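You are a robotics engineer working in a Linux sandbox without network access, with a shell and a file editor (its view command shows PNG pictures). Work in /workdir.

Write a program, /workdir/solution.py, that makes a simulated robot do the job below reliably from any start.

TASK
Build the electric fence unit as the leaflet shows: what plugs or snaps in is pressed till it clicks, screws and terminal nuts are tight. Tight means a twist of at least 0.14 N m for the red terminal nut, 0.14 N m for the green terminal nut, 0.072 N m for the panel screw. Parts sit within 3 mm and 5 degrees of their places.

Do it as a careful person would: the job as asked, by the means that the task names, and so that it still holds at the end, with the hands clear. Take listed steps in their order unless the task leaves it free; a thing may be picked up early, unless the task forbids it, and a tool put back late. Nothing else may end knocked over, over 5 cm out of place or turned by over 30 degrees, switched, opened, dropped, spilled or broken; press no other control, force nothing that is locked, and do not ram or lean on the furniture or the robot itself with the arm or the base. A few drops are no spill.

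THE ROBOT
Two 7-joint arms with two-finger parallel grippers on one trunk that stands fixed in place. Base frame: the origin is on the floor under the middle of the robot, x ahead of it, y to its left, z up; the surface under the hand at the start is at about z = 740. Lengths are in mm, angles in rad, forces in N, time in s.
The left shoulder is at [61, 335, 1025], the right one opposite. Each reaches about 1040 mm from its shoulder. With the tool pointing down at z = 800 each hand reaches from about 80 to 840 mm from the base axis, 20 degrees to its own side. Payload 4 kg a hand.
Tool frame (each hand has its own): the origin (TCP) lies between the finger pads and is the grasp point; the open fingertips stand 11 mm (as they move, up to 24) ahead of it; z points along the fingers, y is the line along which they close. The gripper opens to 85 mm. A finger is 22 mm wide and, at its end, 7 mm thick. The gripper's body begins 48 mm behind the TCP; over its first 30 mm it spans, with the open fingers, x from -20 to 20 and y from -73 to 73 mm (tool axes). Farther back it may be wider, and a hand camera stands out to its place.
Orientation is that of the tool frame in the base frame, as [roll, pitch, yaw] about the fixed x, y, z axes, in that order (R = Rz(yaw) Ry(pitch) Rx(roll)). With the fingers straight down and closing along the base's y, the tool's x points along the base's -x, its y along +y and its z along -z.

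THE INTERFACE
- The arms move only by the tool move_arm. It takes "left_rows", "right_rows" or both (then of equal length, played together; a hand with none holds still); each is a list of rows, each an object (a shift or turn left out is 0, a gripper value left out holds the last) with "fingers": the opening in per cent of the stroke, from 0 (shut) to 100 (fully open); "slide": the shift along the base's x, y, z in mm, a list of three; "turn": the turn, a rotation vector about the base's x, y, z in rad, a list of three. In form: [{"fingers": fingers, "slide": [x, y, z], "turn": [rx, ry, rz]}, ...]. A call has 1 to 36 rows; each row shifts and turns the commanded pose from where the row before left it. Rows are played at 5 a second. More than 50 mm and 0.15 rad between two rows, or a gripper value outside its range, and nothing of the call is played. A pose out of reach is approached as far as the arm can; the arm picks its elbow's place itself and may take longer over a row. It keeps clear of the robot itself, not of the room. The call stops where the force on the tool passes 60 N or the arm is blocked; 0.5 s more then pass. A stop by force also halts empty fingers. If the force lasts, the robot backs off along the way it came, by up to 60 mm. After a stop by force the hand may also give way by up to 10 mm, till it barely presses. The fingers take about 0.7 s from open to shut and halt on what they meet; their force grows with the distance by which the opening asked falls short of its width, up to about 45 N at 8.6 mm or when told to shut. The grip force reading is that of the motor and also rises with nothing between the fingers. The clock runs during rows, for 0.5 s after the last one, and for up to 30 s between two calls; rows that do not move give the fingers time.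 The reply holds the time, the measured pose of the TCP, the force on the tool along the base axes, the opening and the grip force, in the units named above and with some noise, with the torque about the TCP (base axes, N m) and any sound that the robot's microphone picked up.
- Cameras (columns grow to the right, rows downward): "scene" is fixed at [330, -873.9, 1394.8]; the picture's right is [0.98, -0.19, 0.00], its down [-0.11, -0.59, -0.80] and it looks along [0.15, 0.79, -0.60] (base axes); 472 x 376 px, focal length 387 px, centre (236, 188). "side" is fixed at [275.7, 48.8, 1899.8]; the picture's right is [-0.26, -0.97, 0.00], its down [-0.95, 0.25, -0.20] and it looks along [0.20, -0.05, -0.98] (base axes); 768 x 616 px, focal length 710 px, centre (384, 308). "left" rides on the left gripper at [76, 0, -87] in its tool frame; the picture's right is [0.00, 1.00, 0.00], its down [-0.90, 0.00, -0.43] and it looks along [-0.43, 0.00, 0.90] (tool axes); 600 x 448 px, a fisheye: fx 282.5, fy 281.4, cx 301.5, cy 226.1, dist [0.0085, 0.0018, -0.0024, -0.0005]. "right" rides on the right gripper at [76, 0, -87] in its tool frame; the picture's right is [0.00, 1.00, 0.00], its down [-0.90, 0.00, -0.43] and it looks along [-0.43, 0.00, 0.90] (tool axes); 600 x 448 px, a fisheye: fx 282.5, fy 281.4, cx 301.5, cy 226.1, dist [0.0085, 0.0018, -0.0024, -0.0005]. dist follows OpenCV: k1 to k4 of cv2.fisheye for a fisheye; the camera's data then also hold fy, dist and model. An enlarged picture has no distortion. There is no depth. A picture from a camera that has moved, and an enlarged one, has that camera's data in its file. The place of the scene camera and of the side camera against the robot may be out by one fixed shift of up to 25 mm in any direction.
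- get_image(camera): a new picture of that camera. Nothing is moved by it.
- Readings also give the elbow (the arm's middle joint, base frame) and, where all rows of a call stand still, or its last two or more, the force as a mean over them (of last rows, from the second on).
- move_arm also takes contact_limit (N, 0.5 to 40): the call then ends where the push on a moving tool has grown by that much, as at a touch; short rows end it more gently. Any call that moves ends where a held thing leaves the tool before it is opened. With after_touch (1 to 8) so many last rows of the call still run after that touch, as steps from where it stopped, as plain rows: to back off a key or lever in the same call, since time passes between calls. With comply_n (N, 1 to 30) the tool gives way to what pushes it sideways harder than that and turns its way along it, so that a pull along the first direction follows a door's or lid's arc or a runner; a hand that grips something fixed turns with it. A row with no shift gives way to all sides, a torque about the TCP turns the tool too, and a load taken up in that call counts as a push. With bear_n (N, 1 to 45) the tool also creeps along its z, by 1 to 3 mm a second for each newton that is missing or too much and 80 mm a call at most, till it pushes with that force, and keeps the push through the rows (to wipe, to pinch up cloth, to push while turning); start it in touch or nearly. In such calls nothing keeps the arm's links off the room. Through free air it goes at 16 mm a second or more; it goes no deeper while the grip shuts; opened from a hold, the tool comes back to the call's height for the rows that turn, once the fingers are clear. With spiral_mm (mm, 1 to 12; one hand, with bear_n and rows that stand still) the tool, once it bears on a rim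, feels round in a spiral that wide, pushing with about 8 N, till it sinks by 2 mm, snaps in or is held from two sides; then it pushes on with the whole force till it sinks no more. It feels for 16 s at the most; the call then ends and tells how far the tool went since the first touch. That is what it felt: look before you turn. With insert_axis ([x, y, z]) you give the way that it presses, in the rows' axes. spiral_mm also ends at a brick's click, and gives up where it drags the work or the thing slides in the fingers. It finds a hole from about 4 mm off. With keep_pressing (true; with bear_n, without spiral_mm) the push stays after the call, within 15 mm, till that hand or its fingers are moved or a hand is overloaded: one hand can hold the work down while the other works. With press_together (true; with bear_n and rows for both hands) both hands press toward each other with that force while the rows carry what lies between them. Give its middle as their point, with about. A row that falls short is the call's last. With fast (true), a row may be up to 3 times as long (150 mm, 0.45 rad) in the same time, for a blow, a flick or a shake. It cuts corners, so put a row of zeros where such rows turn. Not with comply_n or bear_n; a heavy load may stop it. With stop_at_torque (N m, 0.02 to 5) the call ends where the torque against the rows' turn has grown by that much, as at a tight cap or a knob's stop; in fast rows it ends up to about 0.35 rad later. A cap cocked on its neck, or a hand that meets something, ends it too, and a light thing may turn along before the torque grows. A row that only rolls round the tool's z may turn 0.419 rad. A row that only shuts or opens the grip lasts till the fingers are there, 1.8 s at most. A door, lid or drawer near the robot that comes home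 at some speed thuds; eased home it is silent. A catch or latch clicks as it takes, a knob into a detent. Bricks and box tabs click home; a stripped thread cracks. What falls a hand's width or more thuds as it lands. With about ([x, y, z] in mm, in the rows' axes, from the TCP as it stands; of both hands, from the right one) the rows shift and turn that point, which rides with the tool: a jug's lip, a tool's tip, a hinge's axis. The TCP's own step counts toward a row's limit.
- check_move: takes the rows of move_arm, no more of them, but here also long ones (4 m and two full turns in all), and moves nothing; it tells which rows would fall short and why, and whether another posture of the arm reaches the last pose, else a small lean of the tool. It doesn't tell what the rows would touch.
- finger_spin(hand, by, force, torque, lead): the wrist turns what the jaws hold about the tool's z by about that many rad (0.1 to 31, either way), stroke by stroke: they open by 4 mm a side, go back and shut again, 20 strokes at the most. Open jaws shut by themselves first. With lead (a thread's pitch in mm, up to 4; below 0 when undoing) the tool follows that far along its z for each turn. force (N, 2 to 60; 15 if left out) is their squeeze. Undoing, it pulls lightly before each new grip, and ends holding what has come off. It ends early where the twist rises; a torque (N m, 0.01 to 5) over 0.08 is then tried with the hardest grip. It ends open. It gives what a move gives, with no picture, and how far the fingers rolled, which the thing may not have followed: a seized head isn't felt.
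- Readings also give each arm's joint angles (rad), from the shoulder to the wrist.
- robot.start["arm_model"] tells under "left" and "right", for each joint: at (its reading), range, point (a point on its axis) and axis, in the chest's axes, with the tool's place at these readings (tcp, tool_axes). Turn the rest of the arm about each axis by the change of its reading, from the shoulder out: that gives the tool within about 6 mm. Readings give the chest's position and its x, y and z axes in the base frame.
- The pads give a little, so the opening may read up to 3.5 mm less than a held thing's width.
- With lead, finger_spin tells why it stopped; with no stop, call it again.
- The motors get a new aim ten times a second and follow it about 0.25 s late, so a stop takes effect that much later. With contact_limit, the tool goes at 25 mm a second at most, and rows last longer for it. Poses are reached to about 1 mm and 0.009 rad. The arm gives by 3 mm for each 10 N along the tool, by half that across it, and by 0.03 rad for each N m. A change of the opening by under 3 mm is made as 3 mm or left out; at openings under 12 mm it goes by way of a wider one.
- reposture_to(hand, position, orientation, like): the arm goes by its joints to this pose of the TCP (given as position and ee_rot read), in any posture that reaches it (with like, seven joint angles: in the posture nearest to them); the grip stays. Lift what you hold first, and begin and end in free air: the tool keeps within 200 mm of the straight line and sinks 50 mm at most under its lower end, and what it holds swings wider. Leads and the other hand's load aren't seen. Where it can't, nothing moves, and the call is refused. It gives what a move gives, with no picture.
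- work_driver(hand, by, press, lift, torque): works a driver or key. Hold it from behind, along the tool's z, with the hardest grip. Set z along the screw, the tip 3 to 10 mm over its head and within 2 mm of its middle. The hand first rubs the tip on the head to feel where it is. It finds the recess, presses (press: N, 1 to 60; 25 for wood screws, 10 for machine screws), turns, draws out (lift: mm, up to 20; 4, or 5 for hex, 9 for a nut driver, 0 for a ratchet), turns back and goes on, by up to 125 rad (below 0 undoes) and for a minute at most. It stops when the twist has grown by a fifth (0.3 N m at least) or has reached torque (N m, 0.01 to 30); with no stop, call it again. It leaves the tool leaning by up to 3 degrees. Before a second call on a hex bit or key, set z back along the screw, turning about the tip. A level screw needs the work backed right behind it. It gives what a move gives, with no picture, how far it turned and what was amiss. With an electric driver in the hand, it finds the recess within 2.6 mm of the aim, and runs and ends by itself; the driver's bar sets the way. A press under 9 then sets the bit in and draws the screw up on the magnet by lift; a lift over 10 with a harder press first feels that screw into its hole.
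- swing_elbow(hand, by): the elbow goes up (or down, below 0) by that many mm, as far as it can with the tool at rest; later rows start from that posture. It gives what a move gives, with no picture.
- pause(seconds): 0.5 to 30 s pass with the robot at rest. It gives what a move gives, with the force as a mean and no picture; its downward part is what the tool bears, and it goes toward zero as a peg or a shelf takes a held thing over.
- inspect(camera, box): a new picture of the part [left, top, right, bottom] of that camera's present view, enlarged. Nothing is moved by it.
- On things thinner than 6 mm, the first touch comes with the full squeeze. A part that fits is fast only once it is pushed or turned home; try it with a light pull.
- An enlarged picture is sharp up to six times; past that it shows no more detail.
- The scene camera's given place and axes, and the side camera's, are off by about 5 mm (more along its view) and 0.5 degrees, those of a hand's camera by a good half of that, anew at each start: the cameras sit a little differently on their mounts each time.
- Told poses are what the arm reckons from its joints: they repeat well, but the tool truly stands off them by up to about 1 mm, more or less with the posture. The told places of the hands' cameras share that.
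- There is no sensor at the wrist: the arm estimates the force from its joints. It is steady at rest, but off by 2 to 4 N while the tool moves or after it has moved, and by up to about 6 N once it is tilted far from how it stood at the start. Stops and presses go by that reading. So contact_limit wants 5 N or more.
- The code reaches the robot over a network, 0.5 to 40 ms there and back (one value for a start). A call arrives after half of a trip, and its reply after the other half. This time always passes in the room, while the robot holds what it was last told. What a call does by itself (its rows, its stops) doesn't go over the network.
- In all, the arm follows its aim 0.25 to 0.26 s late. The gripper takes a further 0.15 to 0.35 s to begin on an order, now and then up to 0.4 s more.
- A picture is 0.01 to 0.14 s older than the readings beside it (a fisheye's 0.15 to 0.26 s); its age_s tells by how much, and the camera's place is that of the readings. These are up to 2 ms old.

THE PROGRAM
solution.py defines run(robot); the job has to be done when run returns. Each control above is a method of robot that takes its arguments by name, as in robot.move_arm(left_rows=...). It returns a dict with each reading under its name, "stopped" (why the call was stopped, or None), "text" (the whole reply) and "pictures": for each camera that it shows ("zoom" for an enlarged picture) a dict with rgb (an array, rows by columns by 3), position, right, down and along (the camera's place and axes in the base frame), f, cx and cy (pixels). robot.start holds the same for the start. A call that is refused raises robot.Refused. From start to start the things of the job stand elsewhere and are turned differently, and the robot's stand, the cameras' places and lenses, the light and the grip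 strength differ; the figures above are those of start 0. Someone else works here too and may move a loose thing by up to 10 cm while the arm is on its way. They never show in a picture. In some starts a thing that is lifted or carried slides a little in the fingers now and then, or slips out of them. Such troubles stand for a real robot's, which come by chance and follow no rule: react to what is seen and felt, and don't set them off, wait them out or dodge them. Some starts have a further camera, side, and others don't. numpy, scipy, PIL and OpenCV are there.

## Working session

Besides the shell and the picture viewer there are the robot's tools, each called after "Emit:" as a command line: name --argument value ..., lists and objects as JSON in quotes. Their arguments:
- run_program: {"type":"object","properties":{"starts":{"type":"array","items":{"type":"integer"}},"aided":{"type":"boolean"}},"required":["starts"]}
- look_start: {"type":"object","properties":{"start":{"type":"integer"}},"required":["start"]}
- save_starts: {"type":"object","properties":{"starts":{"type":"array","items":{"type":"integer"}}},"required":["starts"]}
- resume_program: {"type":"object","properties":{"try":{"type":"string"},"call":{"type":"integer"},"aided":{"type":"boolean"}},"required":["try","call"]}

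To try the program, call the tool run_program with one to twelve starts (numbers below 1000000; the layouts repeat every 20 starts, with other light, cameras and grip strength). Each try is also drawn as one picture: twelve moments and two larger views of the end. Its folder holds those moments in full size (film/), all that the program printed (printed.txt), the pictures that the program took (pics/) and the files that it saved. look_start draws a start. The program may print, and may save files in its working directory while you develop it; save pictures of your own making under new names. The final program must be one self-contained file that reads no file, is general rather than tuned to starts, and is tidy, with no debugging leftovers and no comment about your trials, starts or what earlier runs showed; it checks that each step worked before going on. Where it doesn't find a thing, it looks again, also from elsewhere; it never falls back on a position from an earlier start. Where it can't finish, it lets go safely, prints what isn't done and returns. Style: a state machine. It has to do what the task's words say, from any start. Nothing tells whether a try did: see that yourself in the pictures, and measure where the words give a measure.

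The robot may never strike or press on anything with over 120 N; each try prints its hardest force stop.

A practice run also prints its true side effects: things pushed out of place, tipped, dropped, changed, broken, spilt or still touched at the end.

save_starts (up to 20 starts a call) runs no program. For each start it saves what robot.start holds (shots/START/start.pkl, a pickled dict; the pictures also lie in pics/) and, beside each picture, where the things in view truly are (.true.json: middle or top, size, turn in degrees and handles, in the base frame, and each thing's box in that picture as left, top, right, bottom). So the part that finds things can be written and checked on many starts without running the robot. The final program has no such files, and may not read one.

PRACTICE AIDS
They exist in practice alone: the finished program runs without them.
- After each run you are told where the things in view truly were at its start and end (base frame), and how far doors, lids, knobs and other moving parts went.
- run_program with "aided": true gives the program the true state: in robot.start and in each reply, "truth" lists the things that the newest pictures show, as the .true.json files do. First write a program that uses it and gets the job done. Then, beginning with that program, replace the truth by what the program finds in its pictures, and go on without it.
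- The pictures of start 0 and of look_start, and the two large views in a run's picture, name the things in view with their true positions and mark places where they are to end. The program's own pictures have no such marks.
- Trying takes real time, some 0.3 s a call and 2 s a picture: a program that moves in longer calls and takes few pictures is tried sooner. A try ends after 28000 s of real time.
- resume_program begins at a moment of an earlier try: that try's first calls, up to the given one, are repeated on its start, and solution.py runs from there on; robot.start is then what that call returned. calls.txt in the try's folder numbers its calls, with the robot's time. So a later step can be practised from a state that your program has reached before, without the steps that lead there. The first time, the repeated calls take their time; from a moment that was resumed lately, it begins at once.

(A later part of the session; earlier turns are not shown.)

```bash
cd /workdir && cat src/s00_head* src/s10_geometry* src/s20_models* src/s25_kit*
```

```text
import copy
import functools
import itertools
import math

import cv2
import numpy as np
from scipy import ndimage
from scipy.optimize import least_squares
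from scipy.spatial import ConvexHull
from scipy.spatial.transform import Rotation
# ----------------------------------------------------------------------------
# Geometry
# ----------------------------------------------------------------------------

UP = np.array([0.0, 0.0, 1.0])
DEG = math.pi / 180
LEVEL = np.eye(3)


def pose(position=(0, 0, 0), turn=(0, 0, 0)):
    """4x4 pose from a position and a rotation vector."""
    T = np.eye(4)
    T[:3, :3] = cv2.Rodrigues(np.array(turn, float))[0]
    T[:3, 3] = position
    return T


def flat_pose(x, y, z, yaw=0.0):
    return pose((x, y, z), (0, 0, yaw))


def inverse(T):
    out = np.eye(4)
    out[:3, :3] = T[:3, :3].T
    out[:3, 3] = -T[:3, :3].T @ T[:3, 3]
    return out


def carry(T, points):
    return np.asarray(points, float) @ T[:3, :3].T + T[:3, 3]


def shifted(T, by):
    out = T.copy()
    out[:3, 3] += by
    return out


def turned_about(T, point, turn):
    return pose(point, turn) @ shifted(T, -np.asarray(point, float))


def turn_between(A, B):
    """Rotation vector, in the outer frame, that takes pose A's axes to pose B's."""
    return Rotation.from_matrix(B[:3, :3] @ A[:3, :3].T).as_rotvec()


def slid_to(T, other, point):
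    """T, slid over the level and turned about the upright till a point of its frame lies under that of another pose."""
    here, there = carry(T, point), carry(other, point)
    return shifted(turned_about(T, here, turn_between(T, other) * UP), (there - here) * (1, 1, 0))


def yaw_of(T):
    return math.atan2(T[1, 0] - T[0, 1], T[0, 0] + T[1, 1])


def lean_of(T):
    return math.acos(np.clip(T[2, 2], -1, 1))


def wrap(angle):
    return (angle + math.pi) % (2 * math.pi) - math.pi


def unit(v):
    v = np.asarray(v, float)
    return v / (np.linalg.norm(v, axis=-1, keepdims=True) + 1e-12)


def rectangle(sx, sy, z, at=(0, 0)):
    return np.array([(at[0] + a * sx / 2, at[1] + b * sy / 2, z)
                     for a, b in ((1, 1), (-1, 1), (-1, -1), (1, -1))], float)


def circle(diameter, z, at=(0, 0), sides=20):
    a = np.arange(sides) * 2 * math.pi / sides
    r = diameter / 2 / (1 - (math.pi / sides) ** 2 / 3)
    return np.stack([at[0] + r * np.cos(a), at[1] + r * np.sin(a), np.full(sides, float(z))], 1)


class Solid:
    """A convex piece. `edges` is "all", "outline" (a smooth body) or "none" (it only hides)."""

    def __init__(self, points, colour, edges="all"):
        hull = ConvexHull(np.asarray(points, float))
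        self.colour, self.volume = colour, hull.volume
        self.corners = hull.points[hull.vertices]
        _, first, face = np.unique(np.round(hull.equations, 4) + 0.0, axis=0,
                                   return_index=True, return_inverse=True)
        face = face.ravel()
        self.planes = hull.equations[first]
        self.edges = []
        for i, simplex in enumerate(hull.simplices if edges != "none" else []):
            for k, j in enumerate(hull.neighbors[i]):
                if j > i and face[i] != face[j]:
                    a, b = hull.points[np.delete(simplex, k)]
                    na, nb = self.planes[face[i], :3], self.planes[face[j], :3]
                    sharp = edges == "all" and na @ nb < math.cos(35 * DEG)
                    self.edges.append(np.concatenate([a, b, na, nb, [sharp]]))


def box(sx, sy, z0, z1, colour, at=(0, 0), edges="all"):
    return Solid(np.vstack([rectangle(sx, sy, z0, at), rectangle(sx, sy, z1, at)]), colour, edges)


def rounded_box(sx, sy, z0, z1, radius, colour, at=(0, 0), edges="all"):
    core = np.vstack([rectangle(sx - 2 * radius, sy - 2 * radius, z, at) for z in (z0 + radius, z1 - radius)])
    ball = unit([v for v in itertools.product((-1, 0, 1), repeat=3) if any(v)]) * radius
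    return Solid((core[:, None] + ball).reshape(-1, 3), colour, edges)


def turned(profile, colour, at=(0, 0), edges="all", sides=20):
    """A solid of revolution from (diameter, z) pairs."""
    return Solid(np.vstack([circle(d, z, at, sides) for d, z in profile]), colour, edges)


class Model:
    """Convex solids, and closed level lines on them: marks, and the brinks where a top drops off to their right."""

    def __init__(self, solids, marks=(), brinks=()):
        self.solids = list(solids)
        self.planes = np.vstack([s.planes for s in self.solids])
        self.first_plane = np.cumsum([0] + [len(s.planes) for s in self.solids[:-1]])
        self.corners = np.vstack([s.corners for s in self.solids])
        self.low, self.high = self.corners.min(0), self.corners.max(0)
        self.middle = (self.low + self.high) / 2
        edges = [e for s in self.solids for e in s.edges]
        for line, drops in [(line, False) for line in marks] + [(line, True) for line in brinks]:
            edges += [np.concatenate([a, b, UP, unit(np.cross(b - a, UP)) if drops else UP, [1]])
                      for a, b in zip(line, np.roll(line, -1, 0))]
        self.edges = np.array(edges).reshape(-1, 13)

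    def cast(self, eye, ways, margin=0.0):
        """Rays eye + t * way: t of the first hit (inf for none) and the solid that is hit."""
        if len(ways) > 4000:
            return [np.concatenate(part) for part in zip(*(self.cast(eye, half, margin) for half in np.array_split(ways, 2)))]
        slope = ways @ self.planes[:, :3].T
        slope[np.abs(slope) < 1e-9] = 1e-9
        t = -(self.planes[:, :3] @ eye + self.planes[:, 3] - margin) / slope
        enter = np.maximum.reduceat(np.where(slope < 0, t, -np.inf), self.first_plane, 1)
        leave = np.minimum.reduceat(np.where(slope > 0, t, np.inf), self.first_plane, 1)
        enter[(enter > leave) | (leave < 0)] = np.inf
        return enter.min(1), enter.argmin(1)

    def hides(self, eye, points, margin=-0.05):
        return self.cast(eye, points - eye, margin)[0] < 1

    def gap(self, points):
        """A lower bound of each point's distance from the model; below 0 inside."""
        height = points @ self.planes[:, :3].T + self.planes[:, 3]
        return np.maximum.reduceat(height, self.first_plane, 1).min(1)

    def edge_points(self, spacing):
        """The corners, and points along all the edges."""
        lines = [np.linspace(a, b, math.ceil(np.linalg.norm(b - a) / spacing) + 1)
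                 for a, b in zip(self.edges[:, :3], self.edges[:, 3:6])]
        return np.unique(np.round(np.vstack([self.corners, *lines]), 1), axis=0)

    def seen_edges(self, eye, spacing):
        """Points on the edges that show from `eye`, the edges' directions, and how sure each is to show:
        less so a crease between two faces in view, which may be lit alike."""
        a, b = self.edges[:, :3], self.edges[:, 3:6]
        to_eye = unit(eye - (a + b) / 2)
        fa, fb = (self.edges[:, 6:9] * to_eye).sum(1), (self.edges[:, 9:12] * to_eye).sum(1)
        shown = np.where(self.edges[:, 12] > 0, np.maximum(fa, fb) > 0.02, (fa > 0) != (fb > 0))
        crease = (np.minimum(fa, fb) > 0) & (fa != fb)
        a, b, trust = a[shown], b[shown], np.where(crease[shown], 0.45, 1)
        length = np.linalg.norm(b - a, axis=1)
        count = np.diff(np.floor(np.concatenate([[0], np.cumsum(length)]) / spacing + 0.5)).astype(int)
        which = np.repeat(np.arange(len(a)), count)
        part = (np.arange(len(which)) - np.repeat(np.cumsum(count) - count, count) + 0.5) / count[which]
        points = a[which] + part[:, None] * (b - a)[which]
        free = ~self.hides(eye, points)
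        return points[free], unit((b - a)[which])[free], trust[which][free]
# ----------------------------------------------------------------------------
# The kit. A part's frame has its origin in the middle of its foot and the axes
# that it has when fitted: x to the back of the unit, y to its left, z up.
# ----------------------------------------------------------------------------

TABLE = 740.0
RIM = 83.0
FLOOR = 10.0
BOARD_SEAT = 28.0
SOCKET_TOP = 10.6
PANEL_TOP = 18.0
RACK_SLOT = 9.0
POSTS = ((0, 108), (0, -108))
ROCKER_HOLES = tuple((-52, y) for y in (92, 62, 32, 2))
STUDS = {"red": (50, -30), "green": (50, -85)}


def housing_model(with_inside=False):
    solids = [box(3, 240, 0, RIM, "white", (x, 0), "none") for x in (83.5, -83.5)]
    solids += [box(170, 3, 0, RIM, "white", (0, y), "none") for y in (118.5, -118.5)]
    solids += [turned([(14, 0), (14, RIM)], "white", at, "none", 12) for at in POSTS]
    solids += [box(170, 240, 0, FLOOR, "white", edges="none"), box(198, 268, 0, 8, "wood", edges="none")]
    for a, b in itertools.product((1, -1), repeat=2):
        solids += [box(13, 46, 8, 22, "wood", (a * 92, b * 111), "none"), box(46, 13, 8, 22, "wood", (a * 76, b * 127), "none")]
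    marks = [circle(d, RIM, at) for at in POSTS for d in (5, 14)]
    if with_inside:
        marks += [rectangle(sx, sy, 22, (40, y)) for sx, sy, y in ((52, 58, -72), (38, 62, -5), (46, 78, 68))]
        marks += [circle(d, 22.6, (-40, -68)) for d in (43.3, 49.5)]
    return Model(solids, marks, [rectangle(170, 240, RIM), rectangle(164, 234, RIM)[::-1]])


def block_model(sx, sy, height, radius, colour, terminal, label, extra=()):
    terminals = [box(8, 6, height - 1, height + 1.6, "gold", (0, y)) for y in (terminal, -terminal)]
    labels = [box(0.2, 0.8 * sy, label, label + 11, "any", (x, 0)) for x in (sx / 2, -sx / 2)]
    return Model([rounded_box(sx, sy, 0, height, radius, colour, edges="outline"), *terminals, *labels, *extra])


def siren_model():
    return Model([turned([(39.6, 0), (41.8, 1.2), (41.8, 32.9), (35.6, 36)], "black"),
                  turned([(27.7, 35), (27.7, 36.3)], "yellow"), turned([(8, 35), (8, 36.4)], "black")])


def board_model():
    solids = [box(56, 110, 0, 2, "green"), box(28, 16, 2, 31.5, "metal", (0, 2.9)),
              box(12, 22, 2, SOCKET_TOP, "orange", (0, 33.9)), box(22, 11, 2, SOCKET_TOP, "red", (0, -22)),
              box(22, 11, 2, SOCKET_TOP, "yellow", (0, -43))]
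    solids += [turned([(7.5, 2), (7.5, 13)], "any", at, "none", 8) for at in ((21, 33), (-22, 42), (-17, 17), (19, -31))]
    return Model(solids, [circle(2.8, 2, (x, y), 10) for x in (24, -24) for y in (51, -51)])


def plug(sx, sy, height, colour):
    """A plug's foot, with its chamfer."""
    return Solid(np.vstack([rectangle(sx - 2.4, sy - 2.4, 0), rectangle(sx, sy, 1.2), rectangle(sx, sy, height)]), colour)


def fuse_model(colour):
    return Model([rounded_box(19, 5, 7, 21, 0.8, colour), plug(14.2, 3.4, 7, "any")])


def relay_model():
    return Model([rounded_box(22, 22, 7, 29, 0.9, "orange"), plug(4.2, 14.2, 7, "any")])


def panel_model():
    z = PANEL_TOP
    solids = [box(178, 248, 0, z, "white"), rounded_box(16, 102, 42, 52, 1.5, "black", edges="outline")]
    solids += [box(15, 10, z, 43, "black", (0, y), "none") for y in (46, -46)]
    solids += [box(5, 236, z - 1, z + 0.1, "red", (-83, 0), "none")]
    solids += [turned([(29.7, z), (29.7, z + 2)], colour, at) for colour, at in STUDS.items()]
    solids += [turned([(6, z), (6, 38)], "any", at, "none", 8) for at in (*STUDS.values(), (-52, -46))]
    marks = [rectangle(19.8, 13.8, z, at) for at in ROCKER_HOLES] + [circle(5.6, z, at, 12) for at in POSTS]
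    return Model(solids, marks + [rectangle(22.4, 44.4, z, (52, 62)), circle(12.4, z, (-52, -94))])


def screw_model():
    return Model([turned([(3.6, 0), (4.8, 0.7), (4.8, 12)], "metal", sides=12),
                  turned([(9, 12), (9, 14.4), (7.2, 16)], "metal", sides=12)])


def rocker_model(colour):
    halves = [Solid([(x, y, z) for y in (7.2, -7.2) for x, z in ((0, 17), (0, 21.2), (end, 17), (end, 23.7))], colour)
              for end in (10.5, -10.5)]
    return Model([plug(19.2, 13.2, 13, "black"), rounded_box(24, 18, 13, 17.7, 0.7, "black"), *halves])


def knob_model():
    return Model([turned([(22.5, 0), (21.8, 16.2)], "grey"), turned([(13.8, 16), (13.8, 16.8)], "grey")])


def lamp_model():
    return Model([turned([(9.6, 0), (12, 1.2), (12, 11)], "black"),
                  turned([(15, 11), (18, 12.2), (18, 13.8), (15, 15)], "any"),
                  turned([(11, 15), (15, 17.5), (15, 22), (9, 25)], "amber")])


def display_model():
    return Model([plug(22, 44, 12, "black"), rounded_box(28, 50, 12, 20.3, 0.8, "black"), box(19.2, 42, 19, 20.8, "red")])


def nut_model(colour):
    return Model([turned([(19.8, 0), (19.8, 4.5)], colour),
                  turned([(19.8, 4.5), (25.8, 7), (25.8, 19), (21.8, 21)], colour)])


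def tip_length(opening):
    """How far the fingertips stand ahead of the TCP."""
    return math.sqrt(57.15 ** 2 - (opening / 2 - 5.1) ** 2) - 32.2


@functools.lru_cache(None)
def gripper_model(opening, with_body=True):
    """The hand in its tool frame."""
    tip, inner = tip_length(opening), opening / 2
    solids = []
    for side in (1, -1):
        def piece(half_width, outline):
            return Solid([(x, side * y, z) for x in (half_width, -half_width) for y, z in outline], "black")
        solids += [piece(11, [(inner, tip), (inner + 7.5, tip), (inner + 12.7, tip - 5), (inner + 13.3, tip - 41), (inner, tip - 41)]),
                   piece(13.5, [(inner + 3, tip - 38), (inner + 14, tip - 38.5), (inner + 29, tip - 46), (inner + 33.5, tip - 53), (inner + 3, tip - 56)]),
                   piece(19.5, [(inner + 2, tip - 48), (inner + 14, tip - 48), (20, -90), (6, -80)]),
                   piece(13.5, [(inner + 33.5, tip - 53), (inner + 18, tip - 48), (30, -95), (63 + 0.12 * opening, -64 - 0.28 * opening), (66, -100)])]
    if with_body:
        solids += [box(40, 76, -92, -48, "black"), turned([(80, -150), (80, -92)], "black", sides=8), box(19, 32, -118, -80.5, "black", (-45, 0)),
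                   box(66, 50, -120, -80, "black", (68, 0)), box(130, 110, -330, -130, "white", (17, 0))]
    return Model(solids)


@functools.lru_cache(None)
def gripper_points(opening):
    """Points on the hand's edges, and which of them lie behind the fingers' ends."""
    points = gripper_model(opening).edge_points(4.0)
    return points, points[:, 2] < tip_length(opening) - 25


EMPTY_HOUSING = housing_model(with_inside=True)
RELAY_BODY, RELAY_BLADE = (Model([solid]) for solid in relay_model().solids)
RACK = Model([box(42, 216, 0, 16, "wood")])
class Grip:
    """A way to hold a part: the heading of the closing line, the width between the pads, the point
    that they must cover, and how far past that point the fingertips may reach, the best first."""

    def __init__(self, heading, width, height, depths, y=0.0):
        self.heading, self.width, self.depths = heading, width, depths
        self.point = (0.0, y, height)


def tipped(model, heading, tilt):
    """The pose of a model that touches the table, tipped towards a heading."""
    T = pose(turn=tilt * np.array([-math.sin(heading), math.cos(heading), 0]))
    return shifted(T, (TABLE - carry(T, model.corners)[:, 2].min()) * UP)


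def fallen_poses(model, headings):
    """The poses in which a model may lie on the table, tipped over towards these headings; the most upright first."""
    centre = np.average([solid.corners.mean(0) for solid in model.solids], 0, [solid.volume for solid in model.solids])
    poses = {}
    for heading in headings:
        plane = np.array([(math.cos(heading), math.sin(heading), 0), UP])
        hull = ConvexHull(model.corners @ plane.T)
        for (a, b), (outward, upward, _) in zip(hull.points[hull.simplices], hull.equations):
            tilt, length = abs(math.atan2(outward, -upward)), np.linalg.norm(b - a)
            if tilt > 0.9 and length > 3.5 and -1.5 < (plane @ centre - a) @ (b - a) / length < length + 1.5:
                poses[round(tilt / 0.26), heading * (tilt < 3)] = tipped(model, heading, tilt)
    return sorted(poses.values(), key=lean_of)


class Kind:
    """A kind of part. `symmetry` is how often it is the same in a full turn; 0 for a round one. `waist` is the
    height at which to hold it once it has fallen over, and `stand` how high over the table it stands before that."""

    def __init__(self, name, model, symmetry, grips=(), waist=None, stand=0.0):
        self.name, self.model, self.symmetry, self.grips, self.waist = name, model, symmetry, grips, waist
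        self.colours = sorted({solid.colour for solid in model.solids} - {"any"})
        self.size = model.high - model.low
        self.turns = [flat_pose(0, 0, 0, yaw) for yaw in np.linspace(0, 2 * math.pi, symmetry or 24, endpoint=False)]
        self.headings = () if waist is None else (X, Y) if symmetry else (X,)
        self.rests = [flat_pose(0, 0, TABLE + stand), *fallen_poses(model, self.headings)]

    def yaws(self, T, step):
        """The turns about the upright, `step` apart, that make a difference to a part that rests like T."""
        symmetry = self.symmetry if abs(T[2, 2]) > 0.99 else 1
        return np.arange(0, 2 * math.pi / symmetry - 0.01, step) if symmetry else (0.0,)


X, Y = 0.0, math.pi / 2
HOUSING = Kind("housing", housing_model(), 1)
TRANSFORMER = Kind("transformer", block_model(44, 50, 52.7, 3, "red", 16.5, 29.8, [box(44.1, 17.6, 0, 53.9, "black")]), 2,
                   [Grip(X, 44, 45, (8, 5, 2)), Grip(Y, 50, 45, (8, 5, 2))], 27)
CAPACITOR = Kind("capacitor", block_model(30, 54, 48, 3.6, "blue", 17.8, 27), 2,
                 [Grip(X, 30, 41, (7, 4, 1.5)), Grip(Y, 54, 41, (7, 4, 1.5))], 24)
BATTERY = Kind("battery", block_model(38, 70, 54, 6, "green", 23, 31.2), 2,
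               [Grip(X, 38, 44, (7, 4, 1.5)), Grip(Y, 70, 44, (7, 4, 1.5))], 27)
BOARD = Kind("board", board_model(), 1, [Grip(X, 28, 24, (7, 4), 2.9)])
SIREN = Kind("siren", siren_model(), 0, [Grip(X, 41.8, 30, (5, 3, 1.5))], 18)
RELAY = Kind("relay", relay_model(), 2, [Grip(X, 22, 22, (7, 3)), Grip(Y, 22, 22, (7, 3))], 18)
RED_FUSE = Kind("red fuse", fuse_model("red"), 2, [Grip(X, 19, 16, (5, 2.5))], 16, RACK_SLOT)
YELLOW_FUSE = Kind("yellow fuse", fuse_model("yellow"), 2, [Grip(X, 19, 16, (5, 2.5))], 16, RACK_SLOT)
PANEL = Kind("panel", panel_model(), 1, [Grip(X, 16, 47, (12,))])
SCREW = Kind("screw", screw_model(), 0, [Grip(X, 9, 13.2, (2.7,))], 13.2)
ROCKER_GRIPS = [Grip(X, 24, 16.5, (2.5, 1.5, 0.5)), Grip(Y, 18, 16.5, (2.5, 1.5, 0.5))]
RED_ROCKER = Kind("red rocker", rocker_model("red"), 2, ROCKER_GRIPS, 15.4)
BLACK_ROCKER = Kind("black rocker", rocker_model("black"), 2, ROCKER_GRIPS, 15.4)
KNOB = Kind("knob", knob_model(), 0, [Grip(X, 22.2, 11, (6, 3))], 9)
LAMP = Kind("lamp", lamp_model(), 0, [Grip(X, 15, 20, (4, 2))], 13)
DISPLAY = Kind("display", display_model(), 2, [Grip(X, 28, 17, (4, 2.5, 1)), Grip(Y, 50, 17, (4, 2.5, 1))], 15)
RED_NUT = Kind("red nut", nut_model("red"), 0, [Grip(X, 25.8, 14, (6, 3))], 12)
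GREEN_NUT = Kind("green nut", nut_model("green"), 0, [Grip(X, 25.8, 14, (6, 3))], 12)


class Thread:
    """A thread's pitch, its length from the first touch to tight, and the twist to tighten it to."""

    def __init__(self, pitch, length, torque):
        self.pitch, self.length, self.torque = pitch, length, torque
        self.angle = 2 * math.pi * length / pitch

    def left_after(self, angle):
        return self.length * max(1 - angle / self.angle, 0)


class Step:
    """A part and its seat on its parent, where it rests, snaps in or is screwed on. The heights count from the seat:
    where it may first touch (`entry`), where it is lined up (`hover`), where it may be let go. `steepest` is how
    many degrees the tool may lean there."""

    def __init__(self, kind, parent, seat, entry, hover, let_go=(0,), steepest=32, snaps=False, thread=None):
        self.kind, self.parent, self.seat = kind, parent, seat
        self.entry, self.hover, self.steepest, self.snaps, self.thread = entry, hover, steepest, snaps, thread
        self.let_go = (thread.length, thread.length + 3) if thread else let_go


SOCKET = SOCKET_TOP - 7
STEPS = (
    Step(TRANSFORMER, HOUSING, flat_pose(40, -72, FLOOR), 13, 85, (0, 5)),
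    Step(CAPACITOR, HOUSING, flat_pose(40, -5, FLOOR), 13, 85, (0, 5)),
    Step(BATTERY, HOUSING, flat_pose(40, 68, FLOOR), 13, 85, (0, 5)),
    Step(BOARD, HOUSING, flat_pose(-40, 35, BOARD_SEAT), 6, 67),
    Step(SIREN, HOUSING, flat_pose(-40, -68, FLOOR), 13, 85, (0, 6)),
    Step(RELAY, BOARD, flat_pose(0, 33.9, SOCKET), 7, 35, steepest=15, snaps=True),
    Step(RED_FUSE, BOARD, flat_pose(0, -22, SOCKET), 7, 35, steepest=48, snaps=True),
    Step(YELLOW_FUSE, BOARD, flat_pose(0, -43, SOCKET), 7, 35, steepest=48, snaps=True),
    Step(PANEL, HOUSING, flat_pose(0, 0, RIM + 3 - PANEL_TOP), 15, 33),
    *(Step(SCREW, PANEL, flat_pose(*at, PANEL_TOP - 12), 12, 30, steepest=48, thread=Thread(0.8, 5.2, 0.105)) for at in POSTS),
    *(Step(BLACK_ROCKER if k else RED_ROCKER, PANEL, flat_pose(*at, PANEL_TOP - 13), 13, 30, steepest=15, snaps=True)
      for k, at in enumerate(ROCKER_HOLES)),
    Step(KNOB, PANEL, flat_pose(-52, -46, PANEL_TOP + 2.5), 18, 33, steepest=15, snaps=True),
    Step(LAMP, PANEL, flat_pose(-52, -94, PANEL_TOP - 11), 11, 28, steepest=15, snaps=True),
    Step(DISPLAY, PANEL, flat_pose(52, 62, PANEL_TOP - 12), 12, 30, steepest=15, snaps=True),
    *(Step(kind, PANEL, flat_pose(*STUDS[colour], PANEL_TOP + 5.3), 15, 31, thread=Thread(1.0, 5.7, 0.3))
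      for kind, colour in ((RED_NUT, "red"), (GREEN_NUT, "green"))),
)
```

```bash
cd /workdir && cat src/s30_view* src/s40_arm*
```

```text
# ----------------------------------------------------------------------------
# Pictures, and fitting models to their edges
# ----------------------------------------------------------------------------

EDGE_NOISE = 1.5
TABLE_RGB = np.array([119, 150, 135], np.float32) / 255
# Ranges of hue, saturation and value, once the picture is balanced on the table's green.
COLOURS = {
    "table": [(128, 175, 0.125, 0.29, 0.2, 9)],
    "wood": [(15, 43, 0.17, 0.58, 0.15, 9)],
    "red": [(-25, 16, 0.28, 1, 0.15, 9)],
    "orange": [(16, 38, 0.55, 1, 0.35, 9), (16, 56, 0.3, 1, 0.62, 9)],
    "amber": [(33, 56, 0.55, 1, 0.4, 9), (36, 70, 0.28, 1, 0.62, 9)],
    "gold": [(30, 66, 0.3, 1, 0.3, 9)],
    "yellow": [(42, 72, 0.48, 1, 0.3, 9), (44, 76, 0.28, 1, 0.62, 9)],
    "green": [(75, 148, 0.28, 1, 0.2, 9), (75, 134, 0.17, 1, 0.2, 9)],
    "blue": [(200, 235, 0.4, 1, 0.2, 9)],
    "black": [(-60, 300, 0, 0.16, 0, 0.54), (-60, 300, 0, 0.5, 0, 0.22)],
    "grey": [(-60, 300, 0, 0.125, 0.42, 9)],
    "white": [(-60, 300, 0, 0.125, 0.3, 9)],
    "metal": [(-60, 300, 0, 0.135, 0, 9)],
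}
GLARE = ((246, 150, 0), (255, 255, 200))
COLOUR_BITS = {name: 1 << k for k, name in enumerate(COLOURS)}
COLOUR_BITS["ground"] = COLOUR_BITS["table"] | COLOUR_BITS["wood"]


def table_colour(rgb):
    """The table's colour in a picture, whatever the camera's cast; None where too little of it shows."""
    pixels = (rgb[::4, ::4].reshape(-1, 3).astype(np.float32) + 0.5) / 255
    red, green, blue = np.log(pixels).T
    table = (np.abs(green - (red + blue) / 2 - 0.185) < 0.1) & (np.abs(red - blue + 0.08) < 0.4) & (pixels[:, 1] > 0.15)
    return np.median(pixels[table], 0) if table.mean() > 0.15 else None


class Lens:
    """A camera's projection. Pixel places are array indices."""

    def __init__(self, picture):
        self.f = np.array([picture["f"], picture.get("fy", picture["f"])], float)
        self.centre = np.array([picture["cx"], picture["cy"]], float) - 0.5
        self.dist = picture.get("dist")
        self.size = np.array(picture["rgb"].shape[1::-1])

    def bend(self, angle):
        k, a2 = self.dist, angle * angle
        return angle * (1 + a2 * (k[0] + a2 * (k[1] + a2 * (k[2] + a2 * k[3]))))

    def project(self, p):
        if self.dist is None:
            return self.centre + self.f * p[..., :2] / np.maximum(p[..., 2:], 1e-3)
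        r = np.linalg.norm(p[..., :2], axis=-1, keepdims=True) + 1e-9
        return self.centre + self.f * p[..., :2] / r * self.bend(np.arctan2(r, p[..., 2:]))

    def ray(self, uv):
        m = (np.asarray(uv, float) - self.centre) / self.f
        if self.dist is None:
            return unit(np.concatenate([m, np.ones_like(m[..., :1])], -1))
        r = np.linalg.norm(m, axis=-1, keepdims=True) + 1e-9
        angle = r
        for _ in range(3):
            angle = angle + r - self.bend(angle)
        return np.concatenate([m / r * np.sin(angle), np.cos(angle)], -1)

    def shows(self, uv, border=3):
        inside = ((uv >= border) & (uv <= self.size - 1 - border)).all(-1)
        if self.dist is not None:
            inside &= np.linalg.norm((uv - self.centre) / self.f, axis=-1) < 1.03
        return inside


class Image:
    """A picture's pixels, and which of the colours each one has, as bits."""

    def __init__(self, rgb, table_rgb):
        self.rgb, self.table_rgb = np.asarray(rgb, np.uint8), table_rgb
        balanced = cv2.GaussianBlur(self.rgb.astype(np.float32), (0, 0), 0.7) * (TABLE_RGB / table_rgb / 255)
        hue, saturation, value = cv2.split(cv2.cvtColor(balanced, cv2.COLOR_RGB2HSV))
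        hsv = cv2.merge([(hue + 60) % 360 - 60, saturation, value])
        self.colours = np.zeros(hue.shape, np.uint16)
        for name, ranges in COLOURS.items():
            self.colours[np.any([cv2.inRange(hsv, r[::2], r[1::2]) for r in ranges], 0)] |= COLOUR_BITS[name]
        self.colours[cv2.inRange(self.rgb, *GLARE) > 0] |= sum(COLOUR_BITS[name] for name in ("orange", "amber", "yellow"))

    @functools.lru_cache(7)
    def slopes(self, blur):
        """The gradients of the three channels, along the columns and the rows."""
        soft = cv2.GaussianBlur(16 * np.sqrt(self.rgb.astype(np.float32) + 12), (0, 0), blur)
        return [cv2.Sobel(soft, cv2.CV_32F, dx, 1 - dx, ksize=1) / 2 for dx in (1, 0)]


class View:
    """A picture, the poses of its camera and of the tool, and the (model, pose) pairs that stand in its way."""

    def __init__(self, picture, camera, blockers=(), table_rgb=TABLE_RGB, tool=None):
        self.lens = Lens(picture)
        self.image = Image(picture["rgb"], table_rgb)
        self.camera, self.tool = camera, tool
        self.blockers = list(blockers)

    @property
    def eye(self):
        return self.camera[:3, 3]

    def project(self, points):
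        return self.lens.project((points - self.eye) @ self.camera[:3, :3])

    def ray(self, uv):
        return self.lens.ray(uv) @ self.camera[:3, :3].T

    def on_level(self, uv, z):
        way = self.ray(uv)
        return self.eye + way * (z - self.eye[2]) / np.minimum(way[..., 2:], -1e-3)

    def mm_per_pixel(self, point):
        depth = (point - self.eye) @ self.camera[:3, 2] if self.lens.dist is None else np.linalg.norm(point - self.eye)
        return max(depth, 1.0) / self.lens.f[0]

    def open_to(self, points, margin=1.0):
        """Which points are in the picture with no blocker before them."""
        free = self.lens.shows(self.project(points))
        for model, T in self.blockers:
            back = inverse(T)
            free[free] = ~model.hides(carry(back, self.eye), carry(back, points[free]), margin)
        return free

    def behind(self, blockers):
        """This view with more things in its way."""
        other = copy.copy(self)
        other.blockers = self.blockers + list(blockers)
        return other

    def mask(self, *colours):
        """Which pixels have one of these colours."""
        return self.image.colours & sum(COLOUR_BITS[colour] for colour in colours) > 0

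    def index(self, uv):
        column, row = np.moveaxis(np.clip(np.round(uv), 0, self.lens.size - 1).astype(int), -1, 0)
        return row, column

    def has_colour(self, colour, uv):
        return self.image.colours[self.index(uv)] & COLOUR_BITS[colour] > 0

    def contrast(self, uv, normals, blur):
        """How strongly the colour changes across lines with these normals, as the height of a step."""
        gx, gy = (sample(g, uv) for g in self.image.slopes(blur))
        across = gx * normals[..., :1] + gy * normals[..., 1:]
        along = gy * normals[..., :1] - gx * normals[..., 1:]
        return 2.5 * blur * np.maximum(np.linalg.norm(across, axis=-1) - np.linalg.norm(along, axis=-1), 0)


def sample(image, uv):
    """Bilinear samples of an image at an array of pixel places of any shape."""
    flat = np.asarray(uv, np.float32).reshape(-1, 2)
    grid = np.zeros((len(flat) // 512 + 1, 512, 2), np.float32)
    grid.reshape(-1, 2)[:len(flat)] = flat
    got = cv2.remap(image, grid, None, cv2.INTER_LINEAR, borderMode=cv2.BORDER_REPLICATE)
    return got.reshape(-1, *image.shape[2:])[:len(flat)].reshape(*uv.shape[:-1], *image.shape[2:])


class Outline:
    """The edge points of a model that a view should show, and where it does show them."""

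    def __init__(self, view, model, T, pixels=5.0, margin=1.0):
        self.view = view
        self.scale = view.mm_per_pixel(carry(T, model.middle))
        points, ways, trust = model.seen_edges(carry(inverse(T), view.eye), pixels * self.scale)
        free = view.open_to(carry(T, points), margin)
        self.points, ways, self.trust = points[free], ways[free], trust[free]
        self.uv = view.project(carry(T, self.points))
        tangent = unit(view.project(carry(T, self.points + 0.1 * ways)) - self.uv)
        self.normals = np.stack([-tangent[:, 1], tangent[:, 0]], 1)
        self.expected = len(self.points)

    def snap(self, reach):
        """Moves each point to the best edge within `reach` pixels; drops those that have none."""
        steps = np.arange(-reach - 1, reach + 1.01, 0.5)
        places = self.uv[:, None] + steps[:, None] * self.normals[:, None]
        c = self.view.contrast(places, self.normals[:, None], 1.0)
        left, mid, right = c[:, :-2], c[:, 1:-1], c[:, 2:]
        worth = np.where((mid >= left) & (mid > right) & (mid > 5), np.sqrt(np.minimum(mid, 60)), 0)
        worth = worth * np.exp(-0.5 * (steps[1:-1] / (0.7 * reach)) ** 2)
        rows, best = np.arange(len(c)), worth.argmax(1)
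        left, mid, right = left[rows, best], mid[rows, best], right[rows, best]
        offset = steps[best + 1] + 0.25 * (left - right) / np.minimum(left - 2 * mid + right, -1e-6)
        keep = worth[rows, best] > 0
        self.uv = (self.uv + offset[:, None] * self.normals)[keep]
        self.points, self.normals = self.points[keep], self.normals[keep]
        self.weights = np.minimum(mid[keep] / 25, 1)
        return self

    def misses(self, T, camera=None):
        """Distances in pixels from the model's edges at pose T to the edges found."""
        camera = self.view.camera if camera is None else camera
        uv = self.view.lens.project(carry(inverse(camera) @ T, self.points))
        return ((uv - self.uv) * self.normals).sum(1)


def robust_fit(misses, weights, x, spread, scale, rounds=4):
    """Least squares that ignores outliers; x has a prior of mean 0 and the given spread."""
    spread = np.maximum(np.asarray(spread, float), 1e-6)
    for _ in range(rounds):
        r = misses(x)
        J = np.stack([(misses(x + 1e-4 * e) - r) / 1e-4 for e in np.eye(len(x))], 1)
        w = weights / (1 + (r / scale) ** 2) ** 2 / EDGE_NOISE ** 2
        information = J.T @ (w[:, None] * J) + np.diag(spread ** -2)
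        x = x - np.linalg.solve(information, J.T @ (w * r) + x / spread ** 2)
    return x


def moved(T, centre, axes, shift, turn):
    """T, turned about a centre and shifted, both in the given axes (columns)."""
    return shifted(turned_about(T, centre, axes @ turn), axes @ shift)


def search_pose(views, model, T, span, axes=LEVEL, beam=10):
    """The pose that lays most of the model's edges on the views' edges. `span` is how far from T it
    may lie along the three axes, and how far it may be turned about the third."""
    outlines = [o for o in (Outline(v, model, T) for v in views) if o.expected]
    if not outlines:
        return T
    centre = carry(T, model.middle)
    radius = np.linalg.norm(model.high - model.low) / 2
    span = np.array(span, float) * (1, 1, 1, radius)
    pixel = min(o.scale for o in outlines)
    step = max(span.max() / 4, pixel)
    moves = np.array(list(itertools.product(*(np.arange(-n, n + 1) for n in np.round(span / step))))) * step
    nearby = np.array(list(itertools.product(*((-1, 0, 1) if s else (0,) for s in span))))
    while True:
        cos, sin = np.cos(moves[:, 3:] / radius), np.sin(moves[:, 3:] / radius)
        scores = []
        for o in outlines:
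            blur = 2.0 ** max(round(math.log2(0.6 * step / o.scale)), 0)
            some = slice(None, None, int(max(blur / 2, o.expected / 250, 1)))
            x, y, z = ((carry(T, o.points[some]) - centre) @ axes).T
            points = moves[:, None, :3] + np.stack([cos * x - sin * y, sin * x + cos * y, z + 0 * cos], -1)
            contrast = o.view.contrast(o.view.project(centre + points @ axes.T), o.normals[some], blur)
            scores.append(np.average(contrast / (contrast + 15), 1, o.trust[some]))
        best = moves[np.argsort(-np.average(scores, 0, [o.expected for o in outlines]))[:beam]]
        if step <= 1.2 * pixel:
            return moved(T, centre, axes, best[0, :3], UP * best[0, 3] / radius)
        step /= 2
        moves = np.unique((best[:, None] + step * nearby).reshape(-1, 4).round(6), axis=0)


def fit_pose(views, model, T, spread, reach_mm=1.5, axes=LEVEL):
    """Moves a model to the edges in the views. `spread` is how far it may shift along the axes and turn
    about them. Gives the pose, and the share of the model's visible edges that is found there."""
    x, centre = np.zeros(6), carry(T, model.middle)

    def at(x):
        return moved(T, centre, axes, x[:3], x[3:])

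    scales = np.array([v.mm_per_pixel(centre) for v in views])
    reach_mm = max(reach_mm, 3 * scales.min())
    while True:
        reaches = np.maximum(reach_mm / scales, 2)
        outlines = [Outline(v, model, at(x)).snap(round(reach)) for v, reach in zip(views, reaches)]
        weights, counts = np.concatenate([o.weights for o in outlines]), [len(o.weights) for o in outlines]
        if len(weights) < 8:
            return T, 0.0

        def misses(x):
            return np.concatenate([o.misses(at(x)) for o in outlines])

        x = robust_fit(misses, weights, x, spread, np.repeat(reaches / 2, counts), 3)
        if reaches.max() <= 2:
            near = np.abs(misses(x)) < np.repeat(np.maximum(1.2, 0.3 / scales), counts)
            return at(x), near.sum() / sum(o.expected for o in outlines)
        reach_mm *= 0.6
# ----------------------------------------------------------------------------
# The arms
# ----------------------------------------------------------------------------

POINTING_DOWN = pose(turn=(0, math.pi, 0))
WRIST_LENGTH = 309.5
UPPER_ARM, FOREARM = 420.6, 315.0
HIGHEST_ELBOW = (50.0, 417.6)
REACH = (262.0, 724.0)
STROKE = 85.0
CAMERA_PITCH = 0.445
NOMINAL_MOUNT = np.array([[0, -math.cos(CAMERA_PITCH), -math.sin(CAMERA_PITCH), 76.0],
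                          [1, 0, 0, 0],
                          [0, -math.sin(CAMERA_PITCH), math.cos(CAMERA_PITCH), -87.5],
                          [0, 0, 0, 1]])
CLEAR_VIEW = (158, 4, 442, 288)


class Setback(Exception):
    """Something did not go as it should; the message says what."""


def tool_pose(position, yaw=0.0, lean=(0, 0, 0)):
    """The tool pointing down, turned by yaw (0: camera towards the robot), then leant."""
    return pose(position, lean) @ pose(turn=(0, 0, yaw)) @ POINTING_DOWN


def yaw_and_lean(T):
    """Inverse of tool_pose for the tool's orientation."""
    axis = np.array([T[1, 2], -T[0, 2], 0])
    lean = unit(axis) * math.atan2(np.linalg.norm(axis), -T[2, 2])
    return yaw_of(pose(turn=-lean) @ T @ POINTING_DOWN), lean


class Hand:
    """One arm with its gripper and camera: its last readings, and moves to absolute poses."""

    def __init__(self, robot, name):
        self.robot, self.name = robot, name
        self.side = 1 if name == "left" else -1
        self.shoulder = np.array(robot.start["chest position"]) + robot.start["arm_model"][name]["point"][1]
        self.fisheye = Lens(robot.get_image(camera=name)["pictures"][name])
        self.mount = NOMINAL_MOUNT
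        self.table_rgb = TABLE_RGB
        self.clicks = 0
        self.tangled = False
        self.read(robot.start)

    def read(self, reply):
        self.reply = reply
        self.pose = pose(reply[self.name + "_position"], Rotation.from_euler("xyz", reply[self.name + "_ee_rot"]).as_rotvec())
        self.force = np.array(reply[self.name + "_force"], float)
        self.opening = float(reply[self.name + "_grip_width"])
        self.elbow = np.array(reply[self.name + "_elbow"], float)
        joints = reply[self.name + "_joint angles"]
        self.tangled |= np.abs(joints[:5:2]).max() > 2.3 or "at its end" in reply.get("text", "")
        forearm = self.position - WRIST_LENGTH * self.pose[:3, 2] - self.elbow
        wound = math.atan2(forearm[1], forearm[0]) + self.side * (math.pi - joints[6])
        self.yaw = wound + wrap(yaw_and_lean(self.pose)[0] - wound)
        self.clicks += any(word in str(reply.get("heard")) for word in ("snap", "click"))
        #D trace(self, reply)
        return reply

    @property
    def position(self):
        return self.pose[:3, 3].copy()

    def stretch(self, T):
        """Distance from the shoulder to the wrist when the tool is at T. It counts for less where the
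        upper arm would stand nearly upright, as the shoulder's joints wind up there."""
        x, y, z = T[:3, 3] - WRIST_LENGTH * T[:3, 2] - self.shoulder
        room = math.dist((math.hypot(x, y), z), HIGHEST_ELBOW) - FOREARM
        return min(math.hypot(x, y, z), REACH[0] + 4 * room)

    def bearing(self, position):
        return math.atan2(position[1] - self.shoulder[1], position[0] - self.shoulder[0])

    def twist(self, T):
        """How far the last joint is from the middle of its range when the tool is at T."""
        return wrap(yaw_and_lean(T)[0] - self.bearing(T[:3, 3] - WRIST_LENGTH * T[:3, 2]) - math.pi)

    def winding(self, T):
        """T's yaw, counted so that the wrist stays within its range."""
        return self.bearing(T[:3, 3] - WRIST_LENGTH * T[:3, 2]) + self.side * math.pi + self.twist(T)

    def can_take(self, T):
        """Whether the arm, with its elbow up, can hold the tool at T."""
        wrist = T[:3, 3] - WRIST_LENGTH * T[:3, 2] - self.shoulder
        length = np.linalg.norm(wrist)
        if not REACH[0] - 1 < self.stretch(T) < REACH[1] + 1:
            return False
        slope = math.asin(wrist[2] / length) - math.acos((FOREARM ** 2 + length ** 2 - UPPER_ARM ** 2) / (2 * FOREARM * length))
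        forearm = math.cos(slope) * unit(wrist * (1, 1, 0)) + math.sin(slope) * UP
        return forearm @ T[:3, 2] > math.cos(1.9) and abs(self.twist(T)) < 2.85

    def within_reach(self, T, pivot=None, reach=REACH):
        """T, leant about a pivot (or its TCP) as far as it takes to bring the wrist within reach."""
        limit = np.clip(self.stretch(T), *reach)
        way = np.sign(self.stretch(T) - limit)
        if way == 0:
            return T
        pivot = T[:3, 3] if pivot is None else pivot
        axis = way * np.cross(unit((pivot - self.shoulder) * (1, 1, 0)), UP)
        low, high = 0.0, 1.0
        for _ in range(11):
            middle = (low + high) / 2
            beyond = way * (self.stretch(turned_about(T, pivot, middle * axis)) - limit) > 0
            low, high = (middle, high) if beyond else (low, middle)
        return turned_about(T, pivot, high * axis)

    def path(self, start, goal, start_yaw=None, goal_yaw=None, step=45.0):
        """Poses along a straight line, with the yaw and the lean changing evenly; the shortest turn by default."""
        (yaw0, lean0), (yaw1, lean1) = yaw_and_lean(start), yaw_and_lean(goal)
        yaw0, yaw1 = (yaw0, yaw0 + wrap(yaw1 - yaw0)) if start_yaw is None else (start_yaw, goal_yaw)
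        shift = goal[:3, 3] - start[:3, 3]
        stretches = (*REACH, self.stretch(start), self.stretch(goal))
        reach = (min(stretches) - 0.5, max(stretches) + 0.5)
        count = max(1, math.ceil(max(np.linalg.norm(shift) / step, abs(yaw1 - yaw0) / 0.135, np.linalg.norm(lean1 - lean0) / 0.135)))
        while True:
            poses = [self.within_reach(tool_pose(start[:3, 3] + s * shift, yaw0 + s * (yaw1 - yaw0), lean0 + s * (lean1 - lean0)),
                                       reach=reach) for s in np.arange(1, count + 1) / count]
            if max(np.linalg.norm(turn_between(a, b)) for a, b in zip([start] + poses, poses)) < 0.147:
                return poses
            count += 1 + count // 6

    def rows(self, poses):
        chain = [self.pose, *poses]
        return [{"slide": (b - a)[:3, 3].tolist(), "turn": turn_between(a, b).tolist()} for a, b in zip(chain, chain[1:])]

    def can_follow(self, poses):
        some = poses[::-1][::len(poses) // 36 + 1][::-1]
        return "fall short" not in self.robot.check_move(**{self.name + "_rows": self.rows(some)})["text"]

    def play(self, poses, opening=None, rest=0, **options):
        """Plays one row for each pose, then `rest` still rows. True where nothing cut them short."""
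        rows = self.rows(poses) + [{"slide": [0, 0, 0]} for _ in range(rest)]
        if opening is not None:
            rows[0]["fingers"] = float(np.clip(100 * opening / STROKE, 0, 100))
        for first in range(0, len(rows), 36):
            reply = self.read(self.robot.move_arm(**{self.name + "_rows": rows[first:first + 36]}, **options))
            if reply["stopped"] or "out of reach" in reply["text"]:
                return False
        return True

    def go(self, poses, opening=None, **options):
        """Plays poses that must all be reached."""
        if not self.play(poses, opening, **options):
            raise Setback(f"the {self.name} hand was stopped: {self.reply['stopped'] or 'out of reach'}")

    def column(self, T, start, end, step):
        """Poses straight over T, from one height of the TCP (left out) to another."""
        heights = np.linspace(start, end, math.ceil(abs(end - start) / step) + 1)[1:]
        reach = (min(REACH[0], self.stretch(T)) - 3, max(REACH[1], self.stretch(T)) + 3)
        return [self.within_reach(shifted(T, (z - T[2, 3]) * UP), reach=reach) for z in heights]

    def rise(self, by, step=20.0):
        self.go(self.column(self.pose, self.position[2], self.position[2] + by, step))

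    def back_off(self, by):
        """Rises as far as it can, and makes room with the elbow where a joint is at its end."""
        top = self.position[2] + by
        for _ in range(3):
            if self.position[2] > top - 2 or self.play(self.column(self.pose, self.position[2], top, 12)):
                return
            self.raise_elbow()

    def descend(self, goal, slow=0.0, limit=9.0):
        """Goes straight down to a pose, gently over the last `slow` mm. False where it touches something first."""
        top = self.position[2]
        near = min(goal[2, 3] + slow, top)
        poses = self.column(goal, top, near, 5.0) + self.column(goal, near, goal[2, 3], 1.5)
        return top < goal[2, 3] + 0.5 or self.play(poses, contact_limit=limit)

    def fly(self, goal, relief, opening=None, load=None):
        """Goes to a pose, or as near over it as is clear of the things on the table; first up, if need be.
        `load` are points of what the hand holds, in the tool's frame."""
        if self.tangled:
            self.unwind()
        widths = {round(self.opening), round(self.opening if opening is None else opening)}
        points = np.vstack([gripper_points(width)[0][::2] for width in widths] + ([] if load is None else [load]))

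        def raised(T, level):
            return self.within_reach(shifted(T, max(level - T[2, 3], 0) * UP))

        def across(start, level, step):
            end = raised(goal, level)
            return self.path(start, end, self.yaw, self.winding(end), step)

        level = min(self.position[2], goal[2, 3])
        while level < TABLE + 400:
            start = raised(self.pose, level)
            lack = 10 + max(relief.over(carry(T, points), 12) for T in [start, *across(start, level, 15)])
            if lack <= 0:
                break
            level += max(lack, 5)
        if level > self.position[2] + 1:
            self.rise(level - self.position[2], 30 if load is None else 18)
        self.go(across(self.pose, level, 45 if load is None else 30), opening, rest=2)

    def unwind(self):
        """Goes up into free air, and there into a posture in which each joint has room."""
        height = TABLE + 350
        self.back_off(height - self.position[2])
        if self.position[2] > TABLE + 250:
            self.read(self.robot.reposture_to(hand=self.name, position=[480, self.shoulder[1], height],
                                              orientation=[math.pi, 0, 0], like=[0, 0.25, 0, 1.45, 0, 1.45, 0]))
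        self.tangled = False

    def press(self, force, **options):
        """Pushes straight down with this force."""
        self.play([], rest=6, bear_n=force, insert_axis=[0, 0, -1], **options)

    def spin(self, **options):
        return self.read(self.robot.finger_spin(hand=self.name, **options))

    def raise_elbow(self):
        self.read(self.robot.swing_elbow(hand=self.name, by=300))

    def trim(self, goal):
        """Brings the tool exactly over a pose nearby. The arm leaves out tiny steps, so it goes by a detour."""
        goal = self.within_reach(shifted(goal, max(self.position[2] - goal[2, 3], 0) * UP), reach=(REACH[0] - 3, REACH[1] + 3))
        for _ in range(3):
            miss, turn = goal[:3, 3] - self.position, np.linalg.norm(turn_between(self.pose, goal))
            if np.linalg.norm(miss[:2]) < 0.7 and abs(miss[2]) < 1.5 and turn < 0.3 * DEG:
                return
            detour = turned_about(goal, goal[:3, 3], UP * (1.2 * DEG if turn > 0.15 * DEG else 0))
            self.go(self.path(self.pose, shifted(detour, (0, 1.5, 3)), step=15) + [goal], rest=2)

    def grip(self, opening):
        self.play([], opening, rest=1)
        return self.opening

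    def look(self, points=None, blockers=(), box=None):
        """A picture; enlarged to a box, or to just hold `points`, if given. The arm must be at rest."""
        if points is not None:
            uv = self.fisheye.project(carry(inverse(self.pose @ self.mount), points))
            low, high = (np.clip(bound, 40, self.fisheye.size - 40) for bound in (uv.min(0), uv.max(0)))
            half = np.maximum((high - low) / 2, 40)
            box = (*np.maximum((low + high) / 2 - half, 0), *np.minimum((low + high) / 2 + half, self.fisheye.size))
        if box is None:
            picture = self.robot.get_image(camera=self.name)["pictures"][self.name]
        else:
            picture = self.robot.inspect(camera=self.name, box=[int(v) for v in box])["pictures"]["zoom"]
        axes = np.stack([picture["right"], picture["down"], picture["along"]], 1)
        tool = pose(self.position, Rotation.from_matrix(axes @ NOMINAL_MOUNT[:3, :3].T).as_rotvec())
        table_rgb = table_colour(np.asarray(picture["rgb"]))
        self.table_rgb = self.table_rgb if table_rgb is None else table_rgb
        fingers = (gripper_model(round(self.opening), False), tool)
        return View(picture, tool @ self.mount, [*blockers, fingers], self.table_rgb, tool)

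    def look_at(self, model, T, border, blockers=()):
        """An enlarged picture of a model at a pose, with a border round it."""
        corners = itertools.product(*zip(model.low - (border, border, 0), model.high + (border, border, 0)))
        return self.look(carry(T, list(corners)), blockers)

    def viewpoint(self, target, distance, twist=0.0, lean=(0, 0, 0), aside=0.16):
        """The tool's pose from which the camera has `target` in the middle of its clear view."""
        T = tool_pose((0, 0, 0), self.bearing(target) + math.pi + twist, lean)
        sight = carry(T, NOMINAL_MOUNT[:3, 3] + distance * unit((-aside, 0, 1)))
        return self.within_reach(shifted(T, target - sight), np.asarray(target, float), (REACH[0] + 20, REACH[1] - 10))
```

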